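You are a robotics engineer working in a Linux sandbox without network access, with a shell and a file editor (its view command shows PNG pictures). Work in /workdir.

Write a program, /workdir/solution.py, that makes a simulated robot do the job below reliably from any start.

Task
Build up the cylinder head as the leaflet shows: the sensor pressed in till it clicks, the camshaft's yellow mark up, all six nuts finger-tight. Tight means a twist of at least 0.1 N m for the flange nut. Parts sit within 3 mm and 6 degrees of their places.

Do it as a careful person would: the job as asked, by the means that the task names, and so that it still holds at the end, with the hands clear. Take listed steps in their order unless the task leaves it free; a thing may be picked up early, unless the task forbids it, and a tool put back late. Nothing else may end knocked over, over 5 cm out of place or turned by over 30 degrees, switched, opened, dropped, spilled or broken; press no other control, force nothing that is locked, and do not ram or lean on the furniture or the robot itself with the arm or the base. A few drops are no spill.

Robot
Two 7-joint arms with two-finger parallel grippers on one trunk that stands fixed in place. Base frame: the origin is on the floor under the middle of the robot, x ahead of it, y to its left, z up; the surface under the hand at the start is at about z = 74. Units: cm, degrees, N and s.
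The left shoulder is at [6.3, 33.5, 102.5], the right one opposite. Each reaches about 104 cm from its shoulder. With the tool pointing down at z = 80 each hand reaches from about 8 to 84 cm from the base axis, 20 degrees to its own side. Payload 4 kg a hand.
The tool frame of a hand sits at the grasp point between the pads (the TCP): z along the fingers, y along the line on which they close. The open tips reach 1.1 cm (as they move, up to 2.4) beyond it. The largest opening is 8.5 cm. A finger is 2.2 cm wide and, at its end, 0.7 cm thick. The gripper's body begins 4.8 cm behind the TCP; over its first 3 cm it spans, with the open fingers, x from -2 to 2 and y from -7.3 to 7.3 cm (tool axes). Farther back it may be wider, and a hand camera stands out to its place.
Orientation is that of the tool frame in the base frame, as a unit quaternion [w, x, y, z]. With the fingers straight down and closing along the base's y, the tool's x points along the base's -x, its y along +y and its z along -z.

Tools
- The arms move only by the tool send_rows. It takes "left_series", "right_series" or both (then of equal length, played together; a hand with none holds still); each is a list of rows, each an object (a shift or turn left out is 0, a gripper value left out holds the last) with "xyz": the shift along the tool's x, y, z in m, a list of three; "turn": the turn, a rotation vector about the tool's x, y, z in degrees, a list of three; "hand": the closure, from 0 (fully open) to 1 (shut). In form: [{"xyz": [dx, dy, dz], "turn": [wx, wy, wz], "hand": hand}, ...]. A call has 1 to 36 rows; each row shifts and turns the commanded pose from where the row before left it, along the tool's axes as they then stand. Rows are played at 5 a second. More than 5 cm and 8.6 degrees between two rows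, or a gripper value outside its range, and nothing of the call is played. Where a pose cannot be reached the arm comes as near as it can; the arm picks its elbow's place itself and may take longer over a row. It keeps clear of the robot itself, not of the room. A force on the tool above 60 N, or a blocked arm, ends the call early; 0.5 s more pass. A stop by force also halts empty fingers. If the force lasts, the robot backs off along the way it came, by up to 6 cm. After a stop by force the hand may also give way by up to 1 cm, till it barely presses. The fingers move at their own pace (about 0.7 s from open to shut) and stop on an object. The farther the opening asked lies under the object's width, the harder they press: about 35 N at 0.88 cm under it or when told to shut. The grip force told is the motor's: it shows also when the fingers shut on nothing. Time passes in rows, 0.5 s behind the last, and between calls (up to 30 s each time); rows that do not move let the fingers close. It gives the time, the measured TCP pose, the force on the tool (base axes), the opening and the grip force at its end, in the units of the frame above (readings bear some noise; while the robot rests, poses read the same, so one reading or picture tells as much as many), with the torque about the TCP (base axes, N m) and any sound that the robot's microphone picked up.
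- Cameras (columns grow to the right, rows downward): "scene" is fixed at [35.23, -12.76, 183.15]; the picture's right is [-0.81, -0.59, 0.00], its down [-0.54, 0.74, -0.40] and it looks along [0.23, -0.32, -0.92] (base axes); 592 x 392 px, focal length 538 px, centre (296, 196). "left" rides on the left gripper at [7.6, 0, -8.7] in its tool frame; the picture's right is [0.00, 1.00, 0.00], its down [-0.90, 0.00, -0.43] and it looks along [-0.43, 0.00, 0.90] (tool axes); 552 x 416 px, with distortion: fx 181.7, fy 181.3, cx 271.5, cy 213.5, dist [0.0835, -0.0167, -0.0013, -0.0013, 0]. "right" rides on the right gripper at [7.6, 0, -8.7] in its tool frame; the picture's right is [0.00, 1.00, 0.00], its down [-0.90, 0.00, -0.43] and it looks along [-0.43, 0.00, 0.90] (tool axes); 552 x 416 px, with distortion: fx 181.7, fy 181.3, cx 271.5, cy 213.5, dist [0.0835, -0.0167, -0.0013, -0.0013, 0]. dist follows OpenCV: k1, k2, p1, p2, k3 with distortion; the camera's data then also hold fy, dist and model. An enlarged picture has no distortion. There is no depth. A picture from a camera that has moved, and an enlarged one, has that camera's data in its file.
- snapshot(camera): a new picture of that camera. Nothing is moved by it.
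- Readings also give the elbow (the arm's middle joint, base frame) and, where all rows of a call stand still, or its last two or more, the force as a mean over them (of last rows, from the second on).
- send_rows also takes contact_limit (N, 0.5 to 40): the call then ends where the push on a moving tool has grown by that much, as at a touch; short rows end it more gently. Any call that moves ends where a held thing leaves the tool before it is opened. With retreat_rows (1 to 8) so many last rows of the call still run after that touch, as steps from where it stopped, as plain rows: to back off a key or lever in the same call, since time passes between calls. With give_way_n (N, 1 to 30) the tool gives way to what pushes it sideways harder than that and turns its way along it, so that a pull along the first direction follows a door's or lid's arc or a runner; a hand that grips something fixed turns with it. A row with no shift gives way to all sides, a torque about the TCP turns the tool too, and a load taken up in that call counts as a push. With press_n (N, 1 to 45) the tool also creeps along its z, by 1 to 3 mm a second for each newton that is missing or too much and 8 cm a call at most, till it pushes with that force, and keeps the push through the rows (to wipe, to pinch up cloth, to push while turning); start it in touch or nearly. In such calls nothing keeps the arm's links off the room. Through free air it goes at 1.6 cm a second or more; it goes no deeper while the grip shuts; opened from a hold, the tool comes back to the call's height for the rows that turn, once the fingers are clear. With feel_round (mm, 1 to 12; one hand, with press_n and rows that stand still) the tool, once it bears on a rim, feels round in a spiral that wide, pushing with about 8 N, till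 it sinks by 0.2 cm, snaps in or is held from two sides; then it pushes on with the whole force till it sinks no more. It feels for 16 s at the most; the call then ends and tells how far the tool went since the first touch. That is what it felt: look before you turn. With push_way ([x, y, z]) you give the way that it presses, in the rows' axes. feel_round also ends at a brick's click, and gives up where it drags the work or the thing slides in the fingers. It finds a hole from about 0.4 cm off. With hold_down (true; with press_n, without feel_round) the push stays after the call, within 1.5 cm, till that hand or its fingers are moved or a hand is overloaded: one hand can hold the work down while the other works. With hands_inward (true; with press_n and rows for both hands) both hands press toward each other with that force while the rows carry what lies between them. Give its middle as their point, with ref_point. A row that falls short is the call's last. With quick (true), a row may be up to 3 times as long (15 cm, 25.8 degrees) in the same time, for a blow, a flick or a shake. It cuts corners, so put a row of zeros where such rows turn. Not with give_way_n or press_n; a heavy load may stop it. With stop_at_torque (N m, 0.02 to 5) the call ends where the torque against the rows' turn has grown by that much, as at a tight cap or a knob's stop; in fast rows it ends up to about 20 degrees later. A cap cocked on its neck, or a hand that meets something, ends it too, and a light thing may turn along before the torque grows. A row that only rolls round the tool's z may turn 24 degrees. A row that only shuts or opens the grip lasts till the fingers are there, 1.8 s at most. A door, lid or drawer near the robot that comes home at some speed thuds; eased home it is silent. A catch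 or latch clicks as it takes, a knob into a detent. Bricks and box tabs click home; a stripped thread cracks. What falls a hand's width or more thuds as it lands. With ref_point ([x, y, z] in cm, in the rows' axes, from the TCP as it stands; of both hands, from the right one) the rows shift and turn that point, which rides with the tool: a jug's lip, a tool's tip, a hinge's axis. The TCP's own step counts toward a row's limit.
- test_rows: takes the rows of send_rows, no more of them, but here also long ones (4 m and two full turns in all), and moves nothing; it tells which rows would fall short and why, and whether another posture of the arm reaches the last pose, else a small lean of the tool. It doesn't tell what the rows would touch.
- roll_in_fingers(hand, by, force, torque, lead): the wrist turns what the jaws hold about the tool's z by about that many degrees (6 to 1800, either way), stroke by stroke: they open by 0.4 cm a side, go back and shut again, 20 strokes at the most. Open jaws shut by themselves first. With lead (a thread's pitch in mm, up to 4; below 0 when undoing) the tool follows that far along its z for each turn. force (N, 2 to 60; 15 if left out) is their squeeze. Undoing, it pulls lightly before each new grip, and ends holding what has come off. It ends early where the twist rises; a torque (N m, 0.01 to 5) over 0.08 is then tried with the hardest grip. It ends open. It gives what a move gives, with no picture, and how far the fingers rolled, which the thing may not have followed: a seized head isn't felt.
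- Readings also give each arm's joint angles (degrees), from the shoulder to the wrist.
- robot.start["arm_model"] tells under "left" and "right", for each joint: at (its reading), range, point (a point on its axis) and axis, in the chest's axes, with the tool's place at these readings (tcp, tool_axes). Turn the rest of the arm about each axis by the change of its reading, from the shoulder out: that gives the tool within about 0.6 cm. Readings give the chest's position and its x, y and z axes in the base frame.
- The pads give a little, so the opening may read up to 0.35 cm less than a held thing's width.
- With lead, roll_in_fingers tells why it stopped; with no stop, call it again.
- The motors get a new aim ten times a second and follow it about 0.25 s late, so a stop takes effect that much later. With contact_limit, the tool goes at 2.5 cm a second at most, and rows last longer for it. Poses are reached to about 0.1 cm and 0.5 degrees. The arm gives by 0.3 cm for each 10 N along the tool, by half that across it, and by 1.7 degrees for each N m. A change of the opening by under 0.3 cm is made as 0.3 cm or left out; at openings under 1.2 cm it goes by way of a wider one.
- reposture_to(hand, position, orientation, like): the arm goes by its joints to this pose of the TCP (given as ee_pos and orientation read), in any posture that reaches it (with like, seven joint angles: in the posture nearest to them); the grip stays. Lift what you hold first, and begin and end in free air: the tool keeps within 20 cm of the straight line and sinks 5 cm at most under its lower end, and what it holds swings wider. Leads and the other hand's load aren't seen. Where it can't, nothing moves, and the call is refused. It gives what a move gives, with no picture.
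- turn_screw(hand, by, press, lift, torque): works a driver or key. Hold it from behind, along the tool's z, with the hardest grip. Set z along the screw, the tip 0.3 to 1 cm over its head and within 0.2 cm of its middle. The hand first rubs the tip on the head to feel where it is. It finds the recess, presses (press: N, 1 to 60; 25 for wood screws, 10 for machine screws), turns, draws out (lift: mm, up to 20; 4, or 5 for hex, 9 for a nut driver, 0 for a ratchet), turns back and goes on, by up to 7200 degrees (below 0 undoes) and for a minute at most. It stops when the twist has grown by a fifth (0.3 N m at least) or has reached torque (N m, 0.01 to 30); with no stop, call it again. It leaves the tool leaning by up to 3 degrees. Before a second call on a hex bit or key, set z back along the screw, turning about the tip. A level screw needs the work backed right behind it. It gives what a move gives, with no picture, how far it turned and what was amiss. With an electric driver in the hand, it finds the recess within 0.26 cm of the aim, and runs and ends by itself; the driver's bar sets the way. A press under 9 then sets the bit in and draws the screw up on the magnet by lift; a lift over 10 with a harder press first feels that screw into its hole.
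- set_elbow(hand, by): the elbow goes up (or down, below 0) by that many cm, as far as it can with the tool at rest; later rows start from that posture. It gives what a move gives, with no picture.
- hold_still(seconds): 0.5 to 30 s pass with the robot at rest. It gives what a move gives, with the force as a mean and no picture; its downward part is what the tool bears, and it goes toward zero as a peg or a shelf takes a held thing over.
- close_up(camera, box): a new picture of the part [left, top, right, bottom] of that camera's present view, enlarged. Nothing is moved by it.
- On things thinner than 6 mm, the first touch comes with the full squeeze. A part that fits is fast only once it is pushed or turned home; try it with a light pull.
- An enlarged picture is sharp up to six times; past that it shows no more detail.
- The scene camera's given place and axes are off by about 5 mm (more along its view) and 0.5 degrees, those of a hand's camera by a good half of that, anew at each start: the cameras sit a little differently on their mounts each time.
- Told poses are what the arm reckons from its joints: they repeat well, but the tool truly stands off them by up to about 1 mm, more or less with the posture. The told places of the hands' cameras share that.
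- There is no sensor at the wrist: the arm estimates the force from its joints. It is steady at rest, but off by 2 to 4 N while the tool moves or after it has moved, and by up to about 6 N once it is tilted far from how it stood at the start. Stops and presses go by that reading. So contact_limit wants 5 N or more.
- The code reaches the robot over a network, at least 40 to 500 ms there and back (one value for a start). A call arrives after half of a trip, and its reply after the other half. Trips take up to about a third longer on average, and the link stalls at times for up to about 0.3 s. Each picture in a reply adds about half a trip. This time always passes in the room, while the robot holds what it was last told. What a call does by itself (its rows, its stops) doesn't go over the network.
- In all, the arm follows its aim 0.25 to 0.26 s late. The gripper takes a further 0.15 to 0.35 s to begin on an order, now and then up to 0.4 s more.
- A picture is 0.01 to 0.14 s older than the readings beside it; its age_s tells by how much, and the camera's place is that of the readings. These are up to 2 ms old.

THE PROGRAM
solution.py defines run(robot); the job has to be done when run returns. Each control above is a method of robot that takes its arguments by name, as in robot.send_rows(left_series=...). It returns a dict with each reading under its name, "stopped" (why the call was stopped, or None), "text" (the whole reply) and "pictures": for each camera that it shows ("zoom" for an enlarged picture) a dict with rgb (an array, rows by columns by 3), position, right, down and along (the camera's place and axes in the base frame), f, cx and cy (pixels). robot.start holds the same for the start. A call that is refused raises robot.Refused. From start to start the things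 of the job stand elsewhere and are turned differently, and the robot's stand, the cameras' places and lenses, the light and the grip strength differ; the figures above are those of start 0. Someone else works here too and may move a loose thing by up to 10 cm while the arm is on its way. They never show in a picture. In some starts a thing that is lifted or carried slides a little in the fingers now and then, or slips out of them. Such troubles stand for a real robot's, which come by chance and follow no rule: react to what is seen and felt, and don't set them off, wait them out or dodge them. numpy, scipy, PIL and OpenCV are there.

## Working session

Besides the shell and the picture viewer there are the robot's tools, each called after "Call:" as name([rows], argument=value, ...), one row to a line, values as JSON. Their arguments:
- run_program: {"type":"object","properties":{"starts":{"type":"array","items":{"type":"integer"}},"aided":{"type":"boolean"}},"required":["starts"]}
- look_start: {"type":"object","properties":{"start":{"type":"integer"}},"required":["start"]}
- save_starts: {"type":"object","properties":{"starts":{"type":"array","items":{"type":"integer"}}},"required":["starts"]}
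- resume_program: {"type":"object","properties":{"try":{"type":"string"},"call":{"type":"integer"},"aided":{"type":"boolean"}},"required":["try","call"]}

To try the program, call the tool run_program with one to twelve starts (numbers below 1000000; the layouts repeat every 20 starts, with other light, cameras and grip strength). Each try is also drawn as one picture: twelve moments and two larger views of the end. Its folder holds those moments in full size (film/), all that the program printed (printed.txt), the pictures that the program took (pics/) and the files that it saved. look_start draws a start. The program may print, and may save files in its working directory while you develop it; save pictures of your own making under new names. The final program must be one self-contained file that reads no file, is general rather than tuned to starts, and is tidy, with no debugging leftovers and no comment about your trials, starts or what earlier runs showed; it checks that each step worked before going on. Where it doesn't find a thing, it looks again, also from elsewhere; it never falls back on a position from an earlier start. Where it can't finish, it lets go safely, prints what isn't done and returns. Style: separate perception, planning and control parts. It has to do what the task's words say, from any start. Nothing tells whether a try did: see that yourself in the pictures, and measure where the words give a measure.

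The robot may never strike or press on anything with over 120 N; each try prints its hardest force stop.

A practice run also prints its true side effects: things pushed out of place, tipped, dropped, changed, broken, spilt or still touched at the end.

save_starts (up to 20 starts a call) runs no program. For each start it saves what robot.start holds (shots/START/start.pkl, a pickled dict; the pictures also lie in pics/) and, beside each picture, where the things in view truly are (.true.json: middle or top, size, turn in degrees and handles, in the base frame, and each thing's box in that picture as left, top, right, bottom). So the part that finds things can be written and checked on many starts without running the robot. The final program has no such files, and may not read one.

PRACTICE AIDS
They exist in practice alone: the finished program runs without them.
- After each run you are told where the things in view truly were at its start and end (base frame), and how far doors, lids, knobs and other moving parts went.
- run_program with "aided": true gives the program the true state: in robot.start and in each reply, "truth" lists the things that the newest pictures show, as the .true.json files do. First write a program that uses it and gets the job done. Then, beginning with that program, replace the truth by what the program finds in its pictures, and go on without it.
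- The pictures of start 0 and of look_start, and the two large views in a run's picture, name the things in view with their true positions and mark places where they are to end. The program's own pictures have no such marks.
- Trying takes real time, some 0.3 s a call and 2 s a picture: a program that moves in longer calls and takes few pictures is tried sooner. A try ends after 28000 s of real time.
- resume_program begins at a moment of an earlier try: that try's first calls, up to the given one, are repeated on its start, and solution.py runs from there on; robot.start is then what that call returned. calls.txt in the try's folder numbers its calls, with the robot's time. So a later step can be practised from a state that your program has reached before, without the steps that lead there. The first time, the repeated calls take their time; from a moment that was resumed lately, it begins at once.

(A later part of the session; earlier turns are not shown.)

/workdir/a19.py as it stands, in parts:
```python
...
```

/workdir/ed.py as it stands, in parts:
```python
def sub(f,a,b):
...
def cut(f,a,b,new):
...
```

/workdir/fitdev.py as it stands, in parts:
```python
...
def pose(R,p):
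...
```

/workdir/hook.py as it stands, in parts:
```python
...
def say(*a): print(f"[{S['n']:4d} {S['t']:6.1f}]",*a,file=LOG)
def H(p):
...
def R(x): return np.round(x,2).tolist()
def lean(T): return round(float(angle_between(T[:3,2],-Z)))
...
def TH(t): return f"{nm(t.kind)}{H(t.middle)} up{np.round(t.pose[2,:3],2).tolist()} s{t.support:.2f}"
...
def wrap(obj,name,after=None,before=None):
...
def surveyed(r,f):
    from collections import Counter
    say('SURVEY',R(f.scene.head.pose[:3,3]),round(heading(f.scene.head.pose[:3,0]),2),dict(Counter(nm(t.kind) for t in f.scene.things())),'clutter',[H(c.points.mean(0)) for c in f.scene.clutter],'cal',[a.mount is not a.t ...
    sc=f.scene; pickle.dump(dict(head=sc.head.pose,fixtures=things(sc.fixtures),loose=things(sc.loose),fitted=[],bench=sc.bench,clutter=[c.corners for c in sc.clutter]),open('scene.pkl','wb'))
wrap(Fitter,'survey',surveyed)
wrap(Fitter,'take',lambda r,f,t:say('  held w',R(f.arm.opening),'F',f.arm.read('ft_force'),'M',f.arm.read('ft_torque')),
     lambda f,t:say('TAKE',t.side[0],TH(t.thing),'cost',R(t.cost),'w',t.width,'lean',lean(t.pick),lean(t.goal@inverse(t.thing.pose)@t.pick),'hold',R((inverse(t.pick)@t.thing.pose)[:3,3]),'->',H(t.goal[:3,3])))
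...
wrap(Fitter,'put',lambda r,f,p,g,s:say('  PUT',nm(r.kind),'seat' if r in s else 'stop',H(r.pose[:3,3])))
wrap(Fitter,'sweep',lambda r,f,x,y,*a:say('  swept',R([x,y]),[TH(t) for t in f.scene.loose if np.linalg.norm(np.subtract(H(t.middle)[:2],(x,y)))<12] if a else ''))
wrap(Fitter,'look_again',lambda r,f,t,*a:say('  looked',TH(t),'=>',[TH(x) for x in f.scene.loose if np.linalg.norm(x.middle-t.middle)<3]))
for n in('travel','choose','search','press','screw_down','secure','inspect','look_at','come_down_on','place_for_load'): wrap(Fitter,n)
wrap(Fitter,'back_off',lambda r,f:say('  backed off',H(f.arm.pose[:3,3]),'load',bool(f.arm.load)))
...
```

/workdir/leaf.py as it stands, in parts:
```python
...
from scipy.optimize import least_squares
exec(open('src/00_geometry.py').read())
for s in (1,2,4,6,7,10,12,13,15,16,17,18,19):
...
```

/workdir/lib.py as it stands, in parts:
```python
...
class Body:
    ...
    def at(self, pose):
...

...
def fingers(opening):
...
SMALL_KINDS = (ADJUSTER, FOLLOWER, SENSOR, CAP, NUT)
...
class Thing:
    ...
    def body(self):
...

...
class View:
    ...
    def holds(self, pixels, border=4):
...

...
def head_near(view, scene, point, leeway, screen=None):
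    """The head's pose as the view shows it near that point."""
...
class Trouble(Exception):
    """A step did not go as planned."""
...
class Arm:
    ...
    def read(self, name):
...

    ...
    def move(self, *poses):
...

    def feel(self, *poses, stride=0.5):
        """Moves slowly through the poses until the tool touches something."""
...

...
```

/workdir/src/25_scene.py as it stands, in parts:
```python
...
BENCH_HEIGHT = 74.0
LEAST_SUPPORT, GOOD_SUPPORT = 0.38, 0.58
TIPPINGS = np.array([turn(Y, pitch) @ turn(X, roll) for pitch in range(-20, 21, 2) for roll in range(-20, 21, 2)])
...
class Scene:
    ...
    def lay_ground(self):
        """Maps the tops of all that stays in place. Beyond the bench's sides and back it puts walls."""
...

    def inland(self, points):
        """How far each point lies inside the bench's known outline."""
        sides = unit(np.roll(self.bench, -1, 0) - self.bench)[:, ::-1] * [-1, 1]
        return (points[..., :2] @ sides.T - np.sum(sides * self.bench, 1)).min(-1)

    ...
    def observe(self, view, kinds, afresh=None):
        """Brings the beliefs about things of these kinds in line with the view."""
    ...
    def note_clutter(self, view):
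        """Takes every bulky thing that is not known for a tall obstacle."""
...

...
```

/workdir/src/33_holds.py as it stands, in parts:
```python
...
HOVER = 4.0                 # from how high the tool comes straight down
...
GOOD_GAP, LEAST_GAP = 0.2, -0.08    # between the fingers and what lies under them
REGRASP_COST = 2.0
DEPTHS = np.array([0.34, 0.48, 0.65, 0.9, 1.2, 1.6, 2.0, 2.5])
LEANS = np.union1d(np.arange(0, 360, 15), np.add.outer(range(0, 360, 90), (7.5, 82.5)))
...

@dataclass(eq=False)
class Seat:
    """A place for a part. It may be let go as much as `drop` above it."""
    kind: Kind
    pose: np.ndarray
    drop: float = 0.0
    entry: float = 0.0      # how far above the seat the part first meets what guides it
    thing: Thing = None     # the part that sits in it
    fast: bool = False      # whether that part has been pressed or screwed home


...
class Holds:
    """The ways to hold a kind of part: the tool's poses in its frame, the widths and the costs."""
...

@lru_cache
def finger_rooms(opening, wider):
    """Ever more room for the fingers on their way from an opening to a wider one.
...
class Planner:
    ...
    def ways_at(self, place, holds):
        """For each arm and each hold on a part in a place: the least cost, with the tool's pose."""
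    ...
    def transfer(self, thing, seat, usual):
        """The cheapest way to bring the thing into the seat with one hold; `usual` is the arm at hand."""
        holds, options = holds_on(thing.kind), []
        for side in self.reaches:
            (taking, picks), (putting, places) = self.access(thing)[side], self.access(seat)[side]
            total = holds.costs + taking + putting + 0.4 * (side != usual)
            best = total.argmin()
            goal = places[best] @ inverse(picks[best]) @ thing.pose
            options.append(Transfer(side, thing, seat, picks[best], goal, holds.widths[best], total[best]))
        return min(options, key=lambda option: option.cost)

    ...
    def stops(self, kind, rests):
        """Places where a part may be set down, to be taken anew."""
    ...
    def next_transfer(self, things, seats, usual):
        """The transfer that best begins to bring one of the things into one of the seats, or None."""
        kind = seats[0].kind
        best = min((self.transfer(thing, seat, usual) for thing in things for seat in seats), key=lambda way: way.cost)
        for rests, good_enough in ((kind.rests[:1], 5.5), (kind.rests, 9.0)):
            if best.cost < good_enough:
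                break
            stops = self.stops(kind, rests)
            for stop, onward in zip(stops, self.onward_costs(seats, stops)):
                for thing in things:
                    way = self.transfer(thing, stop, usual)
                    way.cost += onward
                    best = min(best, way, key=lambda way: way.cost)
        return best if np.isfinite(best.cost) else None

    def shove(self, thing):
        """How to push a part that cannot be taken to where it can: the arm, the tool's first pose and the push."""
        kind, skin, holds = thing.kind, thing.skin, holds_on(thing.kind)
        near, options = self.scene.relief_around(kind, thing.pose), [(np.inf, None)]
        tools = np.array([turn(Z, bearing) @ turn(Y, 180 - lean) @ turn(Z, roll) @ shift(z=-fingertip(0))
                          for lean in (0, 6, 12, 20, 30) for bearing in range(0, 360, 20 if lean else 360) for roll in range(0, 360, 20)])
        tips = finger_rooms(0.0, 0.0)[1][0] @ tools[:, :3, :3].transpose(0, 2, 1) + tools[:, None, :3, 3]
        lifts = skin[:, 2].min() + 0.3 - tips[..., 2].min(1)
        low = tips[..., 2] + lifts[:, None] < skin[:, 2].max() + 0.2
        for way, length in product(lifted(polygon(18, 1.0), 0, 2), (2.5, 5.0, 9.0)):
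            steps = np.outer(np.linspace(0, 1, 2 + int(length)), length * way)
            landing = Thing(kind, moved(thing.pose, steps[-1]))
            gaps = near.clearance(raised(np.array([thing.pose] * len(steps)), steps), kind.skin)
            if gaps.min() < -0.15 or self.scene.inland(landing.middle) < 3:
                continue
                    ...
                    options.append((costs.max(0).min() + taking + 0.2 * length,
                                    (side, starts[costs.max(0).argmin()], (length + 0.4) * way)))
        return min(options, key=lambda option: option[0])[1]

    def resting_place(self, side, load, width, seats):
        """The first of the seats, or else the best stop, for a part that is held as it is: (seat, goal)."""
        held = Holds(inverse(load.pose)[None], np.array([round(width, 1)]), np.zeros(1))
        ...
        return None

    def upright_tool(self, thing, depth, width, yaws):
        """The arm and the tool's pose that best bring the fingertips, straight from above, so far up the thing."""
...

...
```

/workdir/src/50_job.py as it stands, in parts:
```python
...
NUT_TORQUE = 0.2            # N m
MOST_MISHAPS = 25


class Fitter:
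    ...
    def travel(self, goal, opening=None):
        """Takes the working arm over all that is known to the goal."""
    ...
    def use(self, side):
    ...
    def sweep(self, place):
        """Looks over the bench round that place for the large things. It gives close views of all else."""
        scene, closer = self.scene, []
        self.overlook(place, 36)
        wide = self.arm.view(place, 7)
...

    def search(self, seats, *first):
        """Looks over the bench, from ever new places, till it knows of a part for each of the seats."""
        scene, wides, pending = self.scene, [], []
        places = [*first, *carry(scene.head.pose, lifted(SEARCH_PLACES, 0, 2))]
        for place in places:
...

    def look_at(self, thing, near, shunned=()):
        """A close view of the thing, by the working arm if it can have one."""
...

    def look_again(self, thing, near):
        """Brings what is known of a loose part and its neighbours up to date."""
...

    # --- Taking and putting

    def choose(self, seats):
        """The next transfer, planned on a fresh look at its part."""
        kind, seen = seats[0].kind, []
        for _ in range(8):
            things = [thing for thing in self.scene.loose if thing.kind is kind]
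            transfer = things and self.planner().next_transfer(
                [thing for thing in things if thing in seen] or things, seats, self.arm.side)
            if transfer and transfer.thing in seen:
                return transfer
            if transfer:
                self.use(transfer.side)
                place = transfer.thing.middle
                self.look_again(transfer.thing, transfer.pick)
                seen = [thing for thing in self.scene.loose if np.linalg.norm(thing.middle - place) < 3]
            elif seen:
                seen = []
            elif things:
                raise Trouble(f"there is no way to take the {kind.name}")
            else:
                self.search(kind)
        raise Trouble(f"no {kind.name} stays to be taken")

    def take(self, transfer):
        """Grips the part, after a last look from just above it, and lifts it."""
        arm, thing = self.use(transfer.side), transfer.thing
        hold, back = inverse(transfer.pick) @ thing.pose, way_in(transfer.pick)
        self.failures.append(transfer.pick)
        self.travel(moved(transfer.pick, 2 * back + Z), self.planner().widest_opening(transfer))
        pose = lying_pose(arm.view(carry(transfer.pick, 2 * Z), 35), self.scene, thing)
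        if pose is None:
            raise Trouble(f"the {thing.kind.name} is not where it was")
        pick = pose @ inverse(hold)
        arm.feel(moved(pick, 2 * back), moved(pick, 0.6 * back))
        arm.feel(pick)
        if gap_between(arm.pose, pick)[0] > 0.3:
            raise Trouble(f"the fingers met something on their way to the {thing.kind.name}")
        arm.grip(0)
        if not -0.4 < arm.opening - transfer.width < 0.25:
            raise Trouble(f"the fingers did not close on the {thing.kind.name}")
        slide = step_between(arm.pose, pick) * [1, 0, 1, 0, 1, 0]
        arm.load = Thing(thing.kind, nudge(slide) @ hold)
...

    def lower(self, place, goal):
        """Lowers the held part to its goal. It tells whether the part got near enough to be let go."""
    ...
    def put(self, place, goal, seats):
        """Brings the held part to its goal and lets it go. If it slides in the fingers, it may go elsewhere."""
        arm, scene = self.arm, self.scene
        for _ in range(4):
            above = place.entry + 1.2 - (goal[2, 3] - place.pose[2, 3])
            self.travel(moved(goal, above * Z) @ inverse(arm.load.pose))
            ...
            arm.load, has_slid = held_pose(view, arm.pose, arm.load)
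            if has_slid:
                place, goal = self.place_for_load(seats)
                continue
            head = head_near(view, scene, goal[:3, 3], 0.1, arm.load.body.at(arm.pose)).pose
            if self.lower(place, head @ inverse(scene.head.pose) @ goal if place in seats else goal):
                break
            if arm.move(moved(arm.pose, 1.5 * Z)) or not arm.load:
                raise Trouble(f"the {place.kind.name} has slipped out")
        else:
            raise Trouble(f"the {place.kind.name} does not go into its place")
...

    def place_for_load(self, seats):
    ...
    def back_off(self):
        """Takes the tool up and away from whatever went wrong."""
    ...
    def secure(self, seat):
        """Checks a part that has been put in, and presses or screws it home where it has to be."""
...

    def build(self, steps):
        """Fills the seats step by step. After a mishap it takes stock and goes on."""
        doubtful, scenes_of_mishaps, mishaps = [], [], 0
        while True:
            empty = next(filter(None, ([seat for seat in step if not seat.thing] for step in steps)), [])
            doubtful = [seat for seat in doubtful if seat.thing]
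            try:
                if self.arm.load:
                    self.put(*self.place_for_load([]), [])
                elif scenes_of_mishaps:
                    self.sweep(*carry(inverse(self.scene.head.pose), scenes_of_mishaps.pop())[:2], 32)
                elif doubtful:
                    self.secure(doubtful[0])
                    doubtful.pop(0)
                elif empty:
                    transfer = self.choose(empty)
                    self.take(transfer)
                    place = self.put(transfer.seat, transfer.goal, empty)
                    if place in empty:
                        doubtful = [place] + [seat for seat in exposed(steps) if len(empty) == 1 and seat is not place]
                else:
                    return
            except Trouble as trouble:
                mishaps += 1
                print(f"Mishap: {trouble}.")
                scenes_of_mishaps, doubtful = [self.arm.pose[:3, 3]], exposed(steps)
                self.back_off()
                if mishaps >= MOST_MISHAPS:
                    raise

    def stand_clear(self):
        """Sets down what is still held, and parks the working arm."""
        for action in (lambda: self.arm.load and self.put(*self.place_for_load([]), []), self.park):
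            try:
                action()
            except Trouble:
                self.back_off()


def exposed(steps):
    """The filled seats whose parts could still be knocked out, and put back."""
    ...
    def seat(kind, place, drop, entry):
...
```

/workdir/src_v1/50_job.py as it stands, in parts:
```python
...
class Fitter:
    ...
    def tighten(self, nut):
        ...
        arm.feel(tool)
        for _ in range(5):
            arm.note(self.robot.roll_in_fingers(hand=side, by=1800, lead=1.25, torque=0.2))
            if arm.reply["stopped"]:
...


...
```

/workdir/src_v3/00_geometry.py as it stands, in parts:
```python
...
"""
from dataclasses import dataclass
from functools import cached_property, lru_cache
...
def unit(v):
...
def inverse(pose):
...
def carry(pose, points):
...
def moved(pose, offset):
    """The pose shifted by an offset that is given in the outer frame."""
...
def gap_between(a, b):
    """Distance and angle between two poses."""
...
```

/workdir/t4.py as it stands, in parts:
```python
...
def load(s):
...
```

```bash
cd /workdir && export OMP_NUM_THREADS=1 OPENBLAS_NUM_THREADS=1 && python3 - <<'E'
from ed import *
cut('50_job.py','    def choose(self, seats):','    def take(','''    def choose(self, seats):
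        """The next transfer, planned on a fresh look at its part. A part that lies badly is pushed free first."""
        scene, kind, seen, searched = self.scene, seats[0].kind, [], False
        for _ in range(16):
            planner = self.planner()
            fresh, stale = ([thing for thing in scene.loose if thing.kind is kind and (thing in seen) == was_seen]
                            for was_seen in (True, False))
            transfer = planner.next_transfer(fresh, seats, self.arm.side)
            if transfer and transfer.cost < MOST_COST:
                return transfer
            if stale:
                likely = planner.next_transfer(stale, seats, self.arm.side)
                thing, near = (likely.thing, likely.pick) if likely else (stale[0], self.arm.pose)
                place = thing.middle
                self.use(likely.side if likely else self.arm.side)
                scene.observe(self.look_at(thing, near), SMALL_KINDS if kind in SMALL_KINDS else (kind,), thing)
                seen += [thing for thing in scene.loose if np.linalg.norm(thing.middle - place) < 3]
            elif scene.lacks(seats) and not searched:
                searched = self.search(seats, self.arm.pose[:3, 3])
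            elif shove := next(filter(None, map(planner.shove, fresh)), None):
                self.shove(shove)
                seen = []
            elif transfer:
                return transfer
            else:
                break
        raise Trouble(f"there is no way to take the {kind.name}" if fresh else f"no further {kind.name} is to be seen")

    def shove(self, shove):
        """Pushes a part along with the shut fingers."""
        arm = self.use(shove.side)
        self.failures.append(shove.start)
        self.travel(moved(shove.start, HOVER * Z), 0.0)
        arm.feel(shove.start)
        if gap_between(arm.pose, shove.start)[0] < 0.3:
            arm.feel(moved(shove.start, shove.push), stride=0.3)
            shove.thing.pose = moved(shove.thing.pose, (arm.pose - shove.start)[:3, 3] * [1, 1, 0] - 0.4 * unit(shove.push))
            arm.move(moved(arm.pose, -0.3 * unit(shove.push)))
        arm.move(moved(arm.pose, HOVER * Z))

''')
cut('50_job.py','    def look_again(','    # --- Taking and putting','')
sub('50_job.py','''        scene, closer = self.scene, []
''','''        scene, place, closer = self.scene, np.r_[place[:2], self.scene.level], []
''')
sub('50_job.py','''        places = [*first, *carry(''','''        scene.loose = [thing for thing in scene.loose if thing.support > FAIR_SUPPORT]
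        places = [*first, *carry(''')
sub('50_job.py','''            if has_slid:
                place, goal = self.place_for_load(seats)
                continue
            head = head_near(view, scene, goal[:3, 3], 0.1, arm.load.body.at(arm.pose)).pose
            if self.lower(place, head @ inverse(scene.head.pose) @ goal if place in seats else goal):
                break
            if arm.move(moved(arm.pose, 1.5 * Z)) or not arm.load:
                raise Trouble(f"the {place.kind.name} has slipped out")
''','''            if not has_slid:
                head = head_near(view, scene, goal[:3, 3], 0.1, arm.load.body.at(arm.pose)).pose
                self.failures.append(goal @ inverse(arm.load.pose))
                if self.lower(place, head @ inverse(scene.head.pose) @ goal if place in seats else goal):
                    self.failures.pop()
                    break
                if not arm.load or arm.move(moved(arm.pose, 1.5 * Z)) or not arm.load:
                    raise Trouble(f"the {place.kind.name} has slipped out")
            place, goal = self.place_for_load(seats)
''')
sub('50_job.py','''        for _ in range(4):
            above''','''        for _ in range(5):
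            above''')
cut('50_job.py','    def build(self, steps):','    def stand_clear','''    def build(self, steps):
        """Fills the seats step by step. After a mishap it takes stock and goes on."""
        seats = [seat for step in steps for seat in step]
        for wide in self.search(seats):
            self.scene.note_clutter(wide)
        self.scene.lay_ground()
        doubtful, scene_of_mishap, most_filled, patience = [], None, 0, PATIENCE
        while True:
            empty = next(filter(None, ([seat for seat in step if not seat.thing] for step in steps)), [])
            doubtful = [seat for seat in doubtful if seat.thing]
            filled = sum(bool(seat.thing) for seat in seats)
            if filled > most_filled and not doubtful:
                most_filled, patience = filled, PATIENCE
            try:
                if self.arm.load:
                    self.put(*self.place_for_load([]), [])
                elif scene_of_mishap is not None:
                    self.search(seats, scene_of_mishap)
                    scene_of_mishap = None
                elif doubtful:
                    self.secure(doubtful[0])
                    doubtful.pop(0)
                elif not empty:
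                    return
                elif patience <= 0:
                    raise Trouble(f"the {empty[0].kind.name} gets no nearer to its place")
                else:
                    patience -= 1
                    transfer = self.choose(empty)
                    self.take(transfer)
                    place = self.put(transfer.seat, transfer.goal, empty)
                    if place in empty:
                        doubtful = [place] + [seat for seat in exposed(steps) if len(empty) == 1 and seat is not place]
            except Trouble:
                patience -= 1
                scene_of_mishap, doubtful = self.arm.pose[:3, 3], exposed(steps)
                self.back_off()
                if patience <= 0:
                    raise

''')
sub('50_job.py','MOST_MISHAPS = 25\n','''PATIENCE = 16               # how many transfers and mishaps may pass before a further seat is filled
SEARCH_PLACES = ((0, 2), (-34, 2), (36, 2), (-17, 14), (17, 14), (-17, -9), (17, -9), (0, 16), (0, -11),
                 (-34, 20), (36, 20), (-52, 0), (54, 0))      # in the head's frame
''')
sub('25_scene.py','LEAST_SUPPORT, GOOD_SUPPORT = 0.38, 0.58','LEAST_SUPPORT, FAIR_SUPPORT, GOOD_SUPPORT = 0.38, 0.49, 0.58')
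sub('25_scene.py','''    def inland(self''','''    def lacks(self, seats):
        """Whether fewer loose parts of some kind are known than there are empty seats for them."""
        needed = Counter(seat.kind for seat in seats if not seat.thing)
        return bool(needed - Counter(thing.kind for thing in self.loose if thing.support > FAIR_SUPPORT))

    def inland(self''')
sub('00_geometry.py','from dataclasses','from collections import Counter\nfrom dataclasses')
sub('33_holds.py','REGRASP_COST = 2.0\n','REGRASP_COST, MOST_COST = 2.0, 12.0\n')
sub('33_holds.py','''@lru_cache
def finger_rooms''','''@dataclass
class Shove:
    side: str
    thing: Thing
    start: np.ndarray       # the tool's pose beside the part
    push: np.ndarray


@lru_cache
def finger_rooms''')
sub('33_holds.py','''to where it can: the arm, the tool's first pose and the push."""''','''to where it can; None if there is no way."""''')
sub('33_holds.py','(side, starts[costs.max(0).argmin()], (length + 0.4) * way)))','Shove(side, thing, starts[costs.max(0).argmin()], (length + 0.4) * way)))')
sub('33_holds.py','''        kind = seats[0].kind
        best = min(''','''        if not things:
            return None
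        kind = seats[0].kind
        best = min(''')
sub('33_holds.py','total = holds.costs + taking + putting + 0.4 * (side != usual)','total = holds.costs + taking + putting + 0.4 * (side != usual) + 8 * max(GOOD_SUPPORT - thing.support, 0)')
cut('33_holds.py','''        """The first of the seats, or else''','    def upright_tool','''        """The best seat, or else the best stop, for a part that is held as it is: (seat, goal), or None."""
        held, best = Holds(inverse(load.pose)[None], np.array([round(width, 1)]), np.zeros(1)), (np.inf, None)
        for handicap, rests in ((0, None), (3, load.kind.rests[:1]), (6, load.kind.rests)):
            if best[0] > handicap:
                for place in self.stops(load.kind, rests) if rests else seats:
                    (cost,), (tool,) = self.ways_at(place, held)[side]
                    best = min(best, (cost + handicap, (place, tool @ load.pose)), key=lambda way: way[0])
        return best[1]

''')
s=open('/workdir/hook.py').read()
a=s.index("wrap(Fitter,'sweep'"); b=s.index("for n in('travel'")
s=s[:a]+'''wrap(Fitter,'sweep',lambda r,f,p:say('  swept',H(p)[:2],len(r[1])))
def searched(r,f,seats,*a):
    if not a: surveyed(r,f)
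    else: say('  searched',len(r),'lacks',f.scene.lacks(seats),[TH(t) for t in f.scene.loose if np.linalg.norm((t.middle-a[0])[:2])<10])
wrap(Fitter,'search',searched)
wrap(Scene,'observe',lambda r,sc,v,k,t=None:t and say('  looked',TH(t),'=>',[TH(x) for x in sc.loose if np.linalg.norm(x.middle-t.middle)<3]))
wrap(Fitter,'shove',lambda r,f,s:say('  shoved',TH(s.thing)),lambda f,s:say('SHOVE',s.side[0],TH(s.thing),'from',H(s.start[:3,3]),'lean',lean(s.start),R(f.scene.head.pose[:3,:3].T@s.push)))
'''+s[b:]
s=s.replace("wrap(Fitter,'survey',surveyed)\n","").replace("'choose','search','press'","'choose','survey','build','press'")
open('/workdir/hook.py','w').write(s)
E
./build.sh; sed -i 's/(r\[0\],carry.*round(time/(r.side,carry(inverse(sc.head.pose),carry(r.start,fingertip(0)*Z)),L(r.start),sc.head.pose[:3,:3].T@r.push),round(time/' a19.py; python3 a19.py; sed -n '/def search/,/def look_at/p' src/50_job.py
```

```text
11 [2.1, inf, 1.8, 1.8, 1.8, 1.8] [{'left': 0.0, 'right': 0.0}, {'left': 0.0, 'right': 0.1}, {'left': 0.0, 'right': 0.0}, {'left': 0.0, 'right': 0.0}, {'left': 0.0, 'right': 0.0}, {'left': 0.1, 'right': 0.0}]
  shove ('right', array([ 6.82, 11.44,  0.54]), 12, array([ 5.32, -0.93,  0.  ])) 2
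15 [7.9, inf, 7.8, inf] [{'left': 0.0, 'right': 0.1}, {'left': 0.0, 'right': 0.0}, {'left': 0.0, 'right': 0.0}, {'left': 0.0, 'right': 0.0}]
  shove ('left', array([2.69, 9.8 , 0.88]), 30, array([-9.26,  1.61,  0.  ])) 2
16 [7.7, 7.6, 7.7, 7.6] [{'left': 0.0, 'right': 1.6}, {'left': 0.0, 'right': 2.6}, {'left': 0.0, 'right': 1.9}, {'left': 0.0, 'right': 1.7}]
  shove None 2
    def search(self, seats, *first):
        """Looks over the bench, from ever new places, till it knows of a part for each of the seats."""
        scene, wides, pending = self.scene, [], []
        scene.loose = [thing for thing in scene.loose if thing.support > FAIR_SUPPORT]
        places = [*first, *carry(scene.head.pose, lifted(SEARCH_PLACES, 0, 2))]
        for place in places:
            wide, closer = self.sweep(place)
            wides, pending = wides + [wide], pending + closer
            if len(wides) == len(places) or all(map(scene.one, (CAMSHAFT, *WOODEN_KINDS))):
                while pending:
                    scene.observe(pending.pop(0), SMALL_KINDS)
                if not scene.lacks(seats):
                    break
        return wides

    def look_at(self, thing, near, shunned=()):
```

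```bash
cd /workdir; ls; wc -l src/*.py
```

```text
__pycache__
a1.py
a10.py
a11.py
a12.py
a13.py
a14.py
a15.py
a16.py
a17.py
a18.py
a19.py
a2.py
a20.py
a3.py
a4.py
a5.py
a6.py
a7.py
a8.py
a9.py
both.sh
build.sh
bund.pkl
bund.py
dev0.py
dv.py
ed.py
exp_arm.py
fing.pkl
fitdev.py
fitfing.py
fithead.py
fithead2.py
fitparts.py
fp2.py
gmm.py
grid.py
head_p.pkl
heads.pkl
heads20.pkl
hook.py
lab.py
leaf.py
lib.py
mkscenes.py
mont.py
pfit.py
pics
rp.py
runs
scenes
shots
solution.py
src
src_v1
src_v2
src_v3
start0
stub.py
t1.py
t2.py
t3.py
t4.py
t5.py
tr.py
tri.py
v
   101 src/00_geometry.py
   423 src/10_models.py
    89 src/15_kinds.py
   320 src/20_pictures.py
   312 src/25_scene.py
    46 src/27_checks.py
    94 src/30_reach.py
   312 src/33_holds.py
    65 src/35_routes.py
   109 src/40_arm.py
   428 src/50_job.py
  2299 total
```

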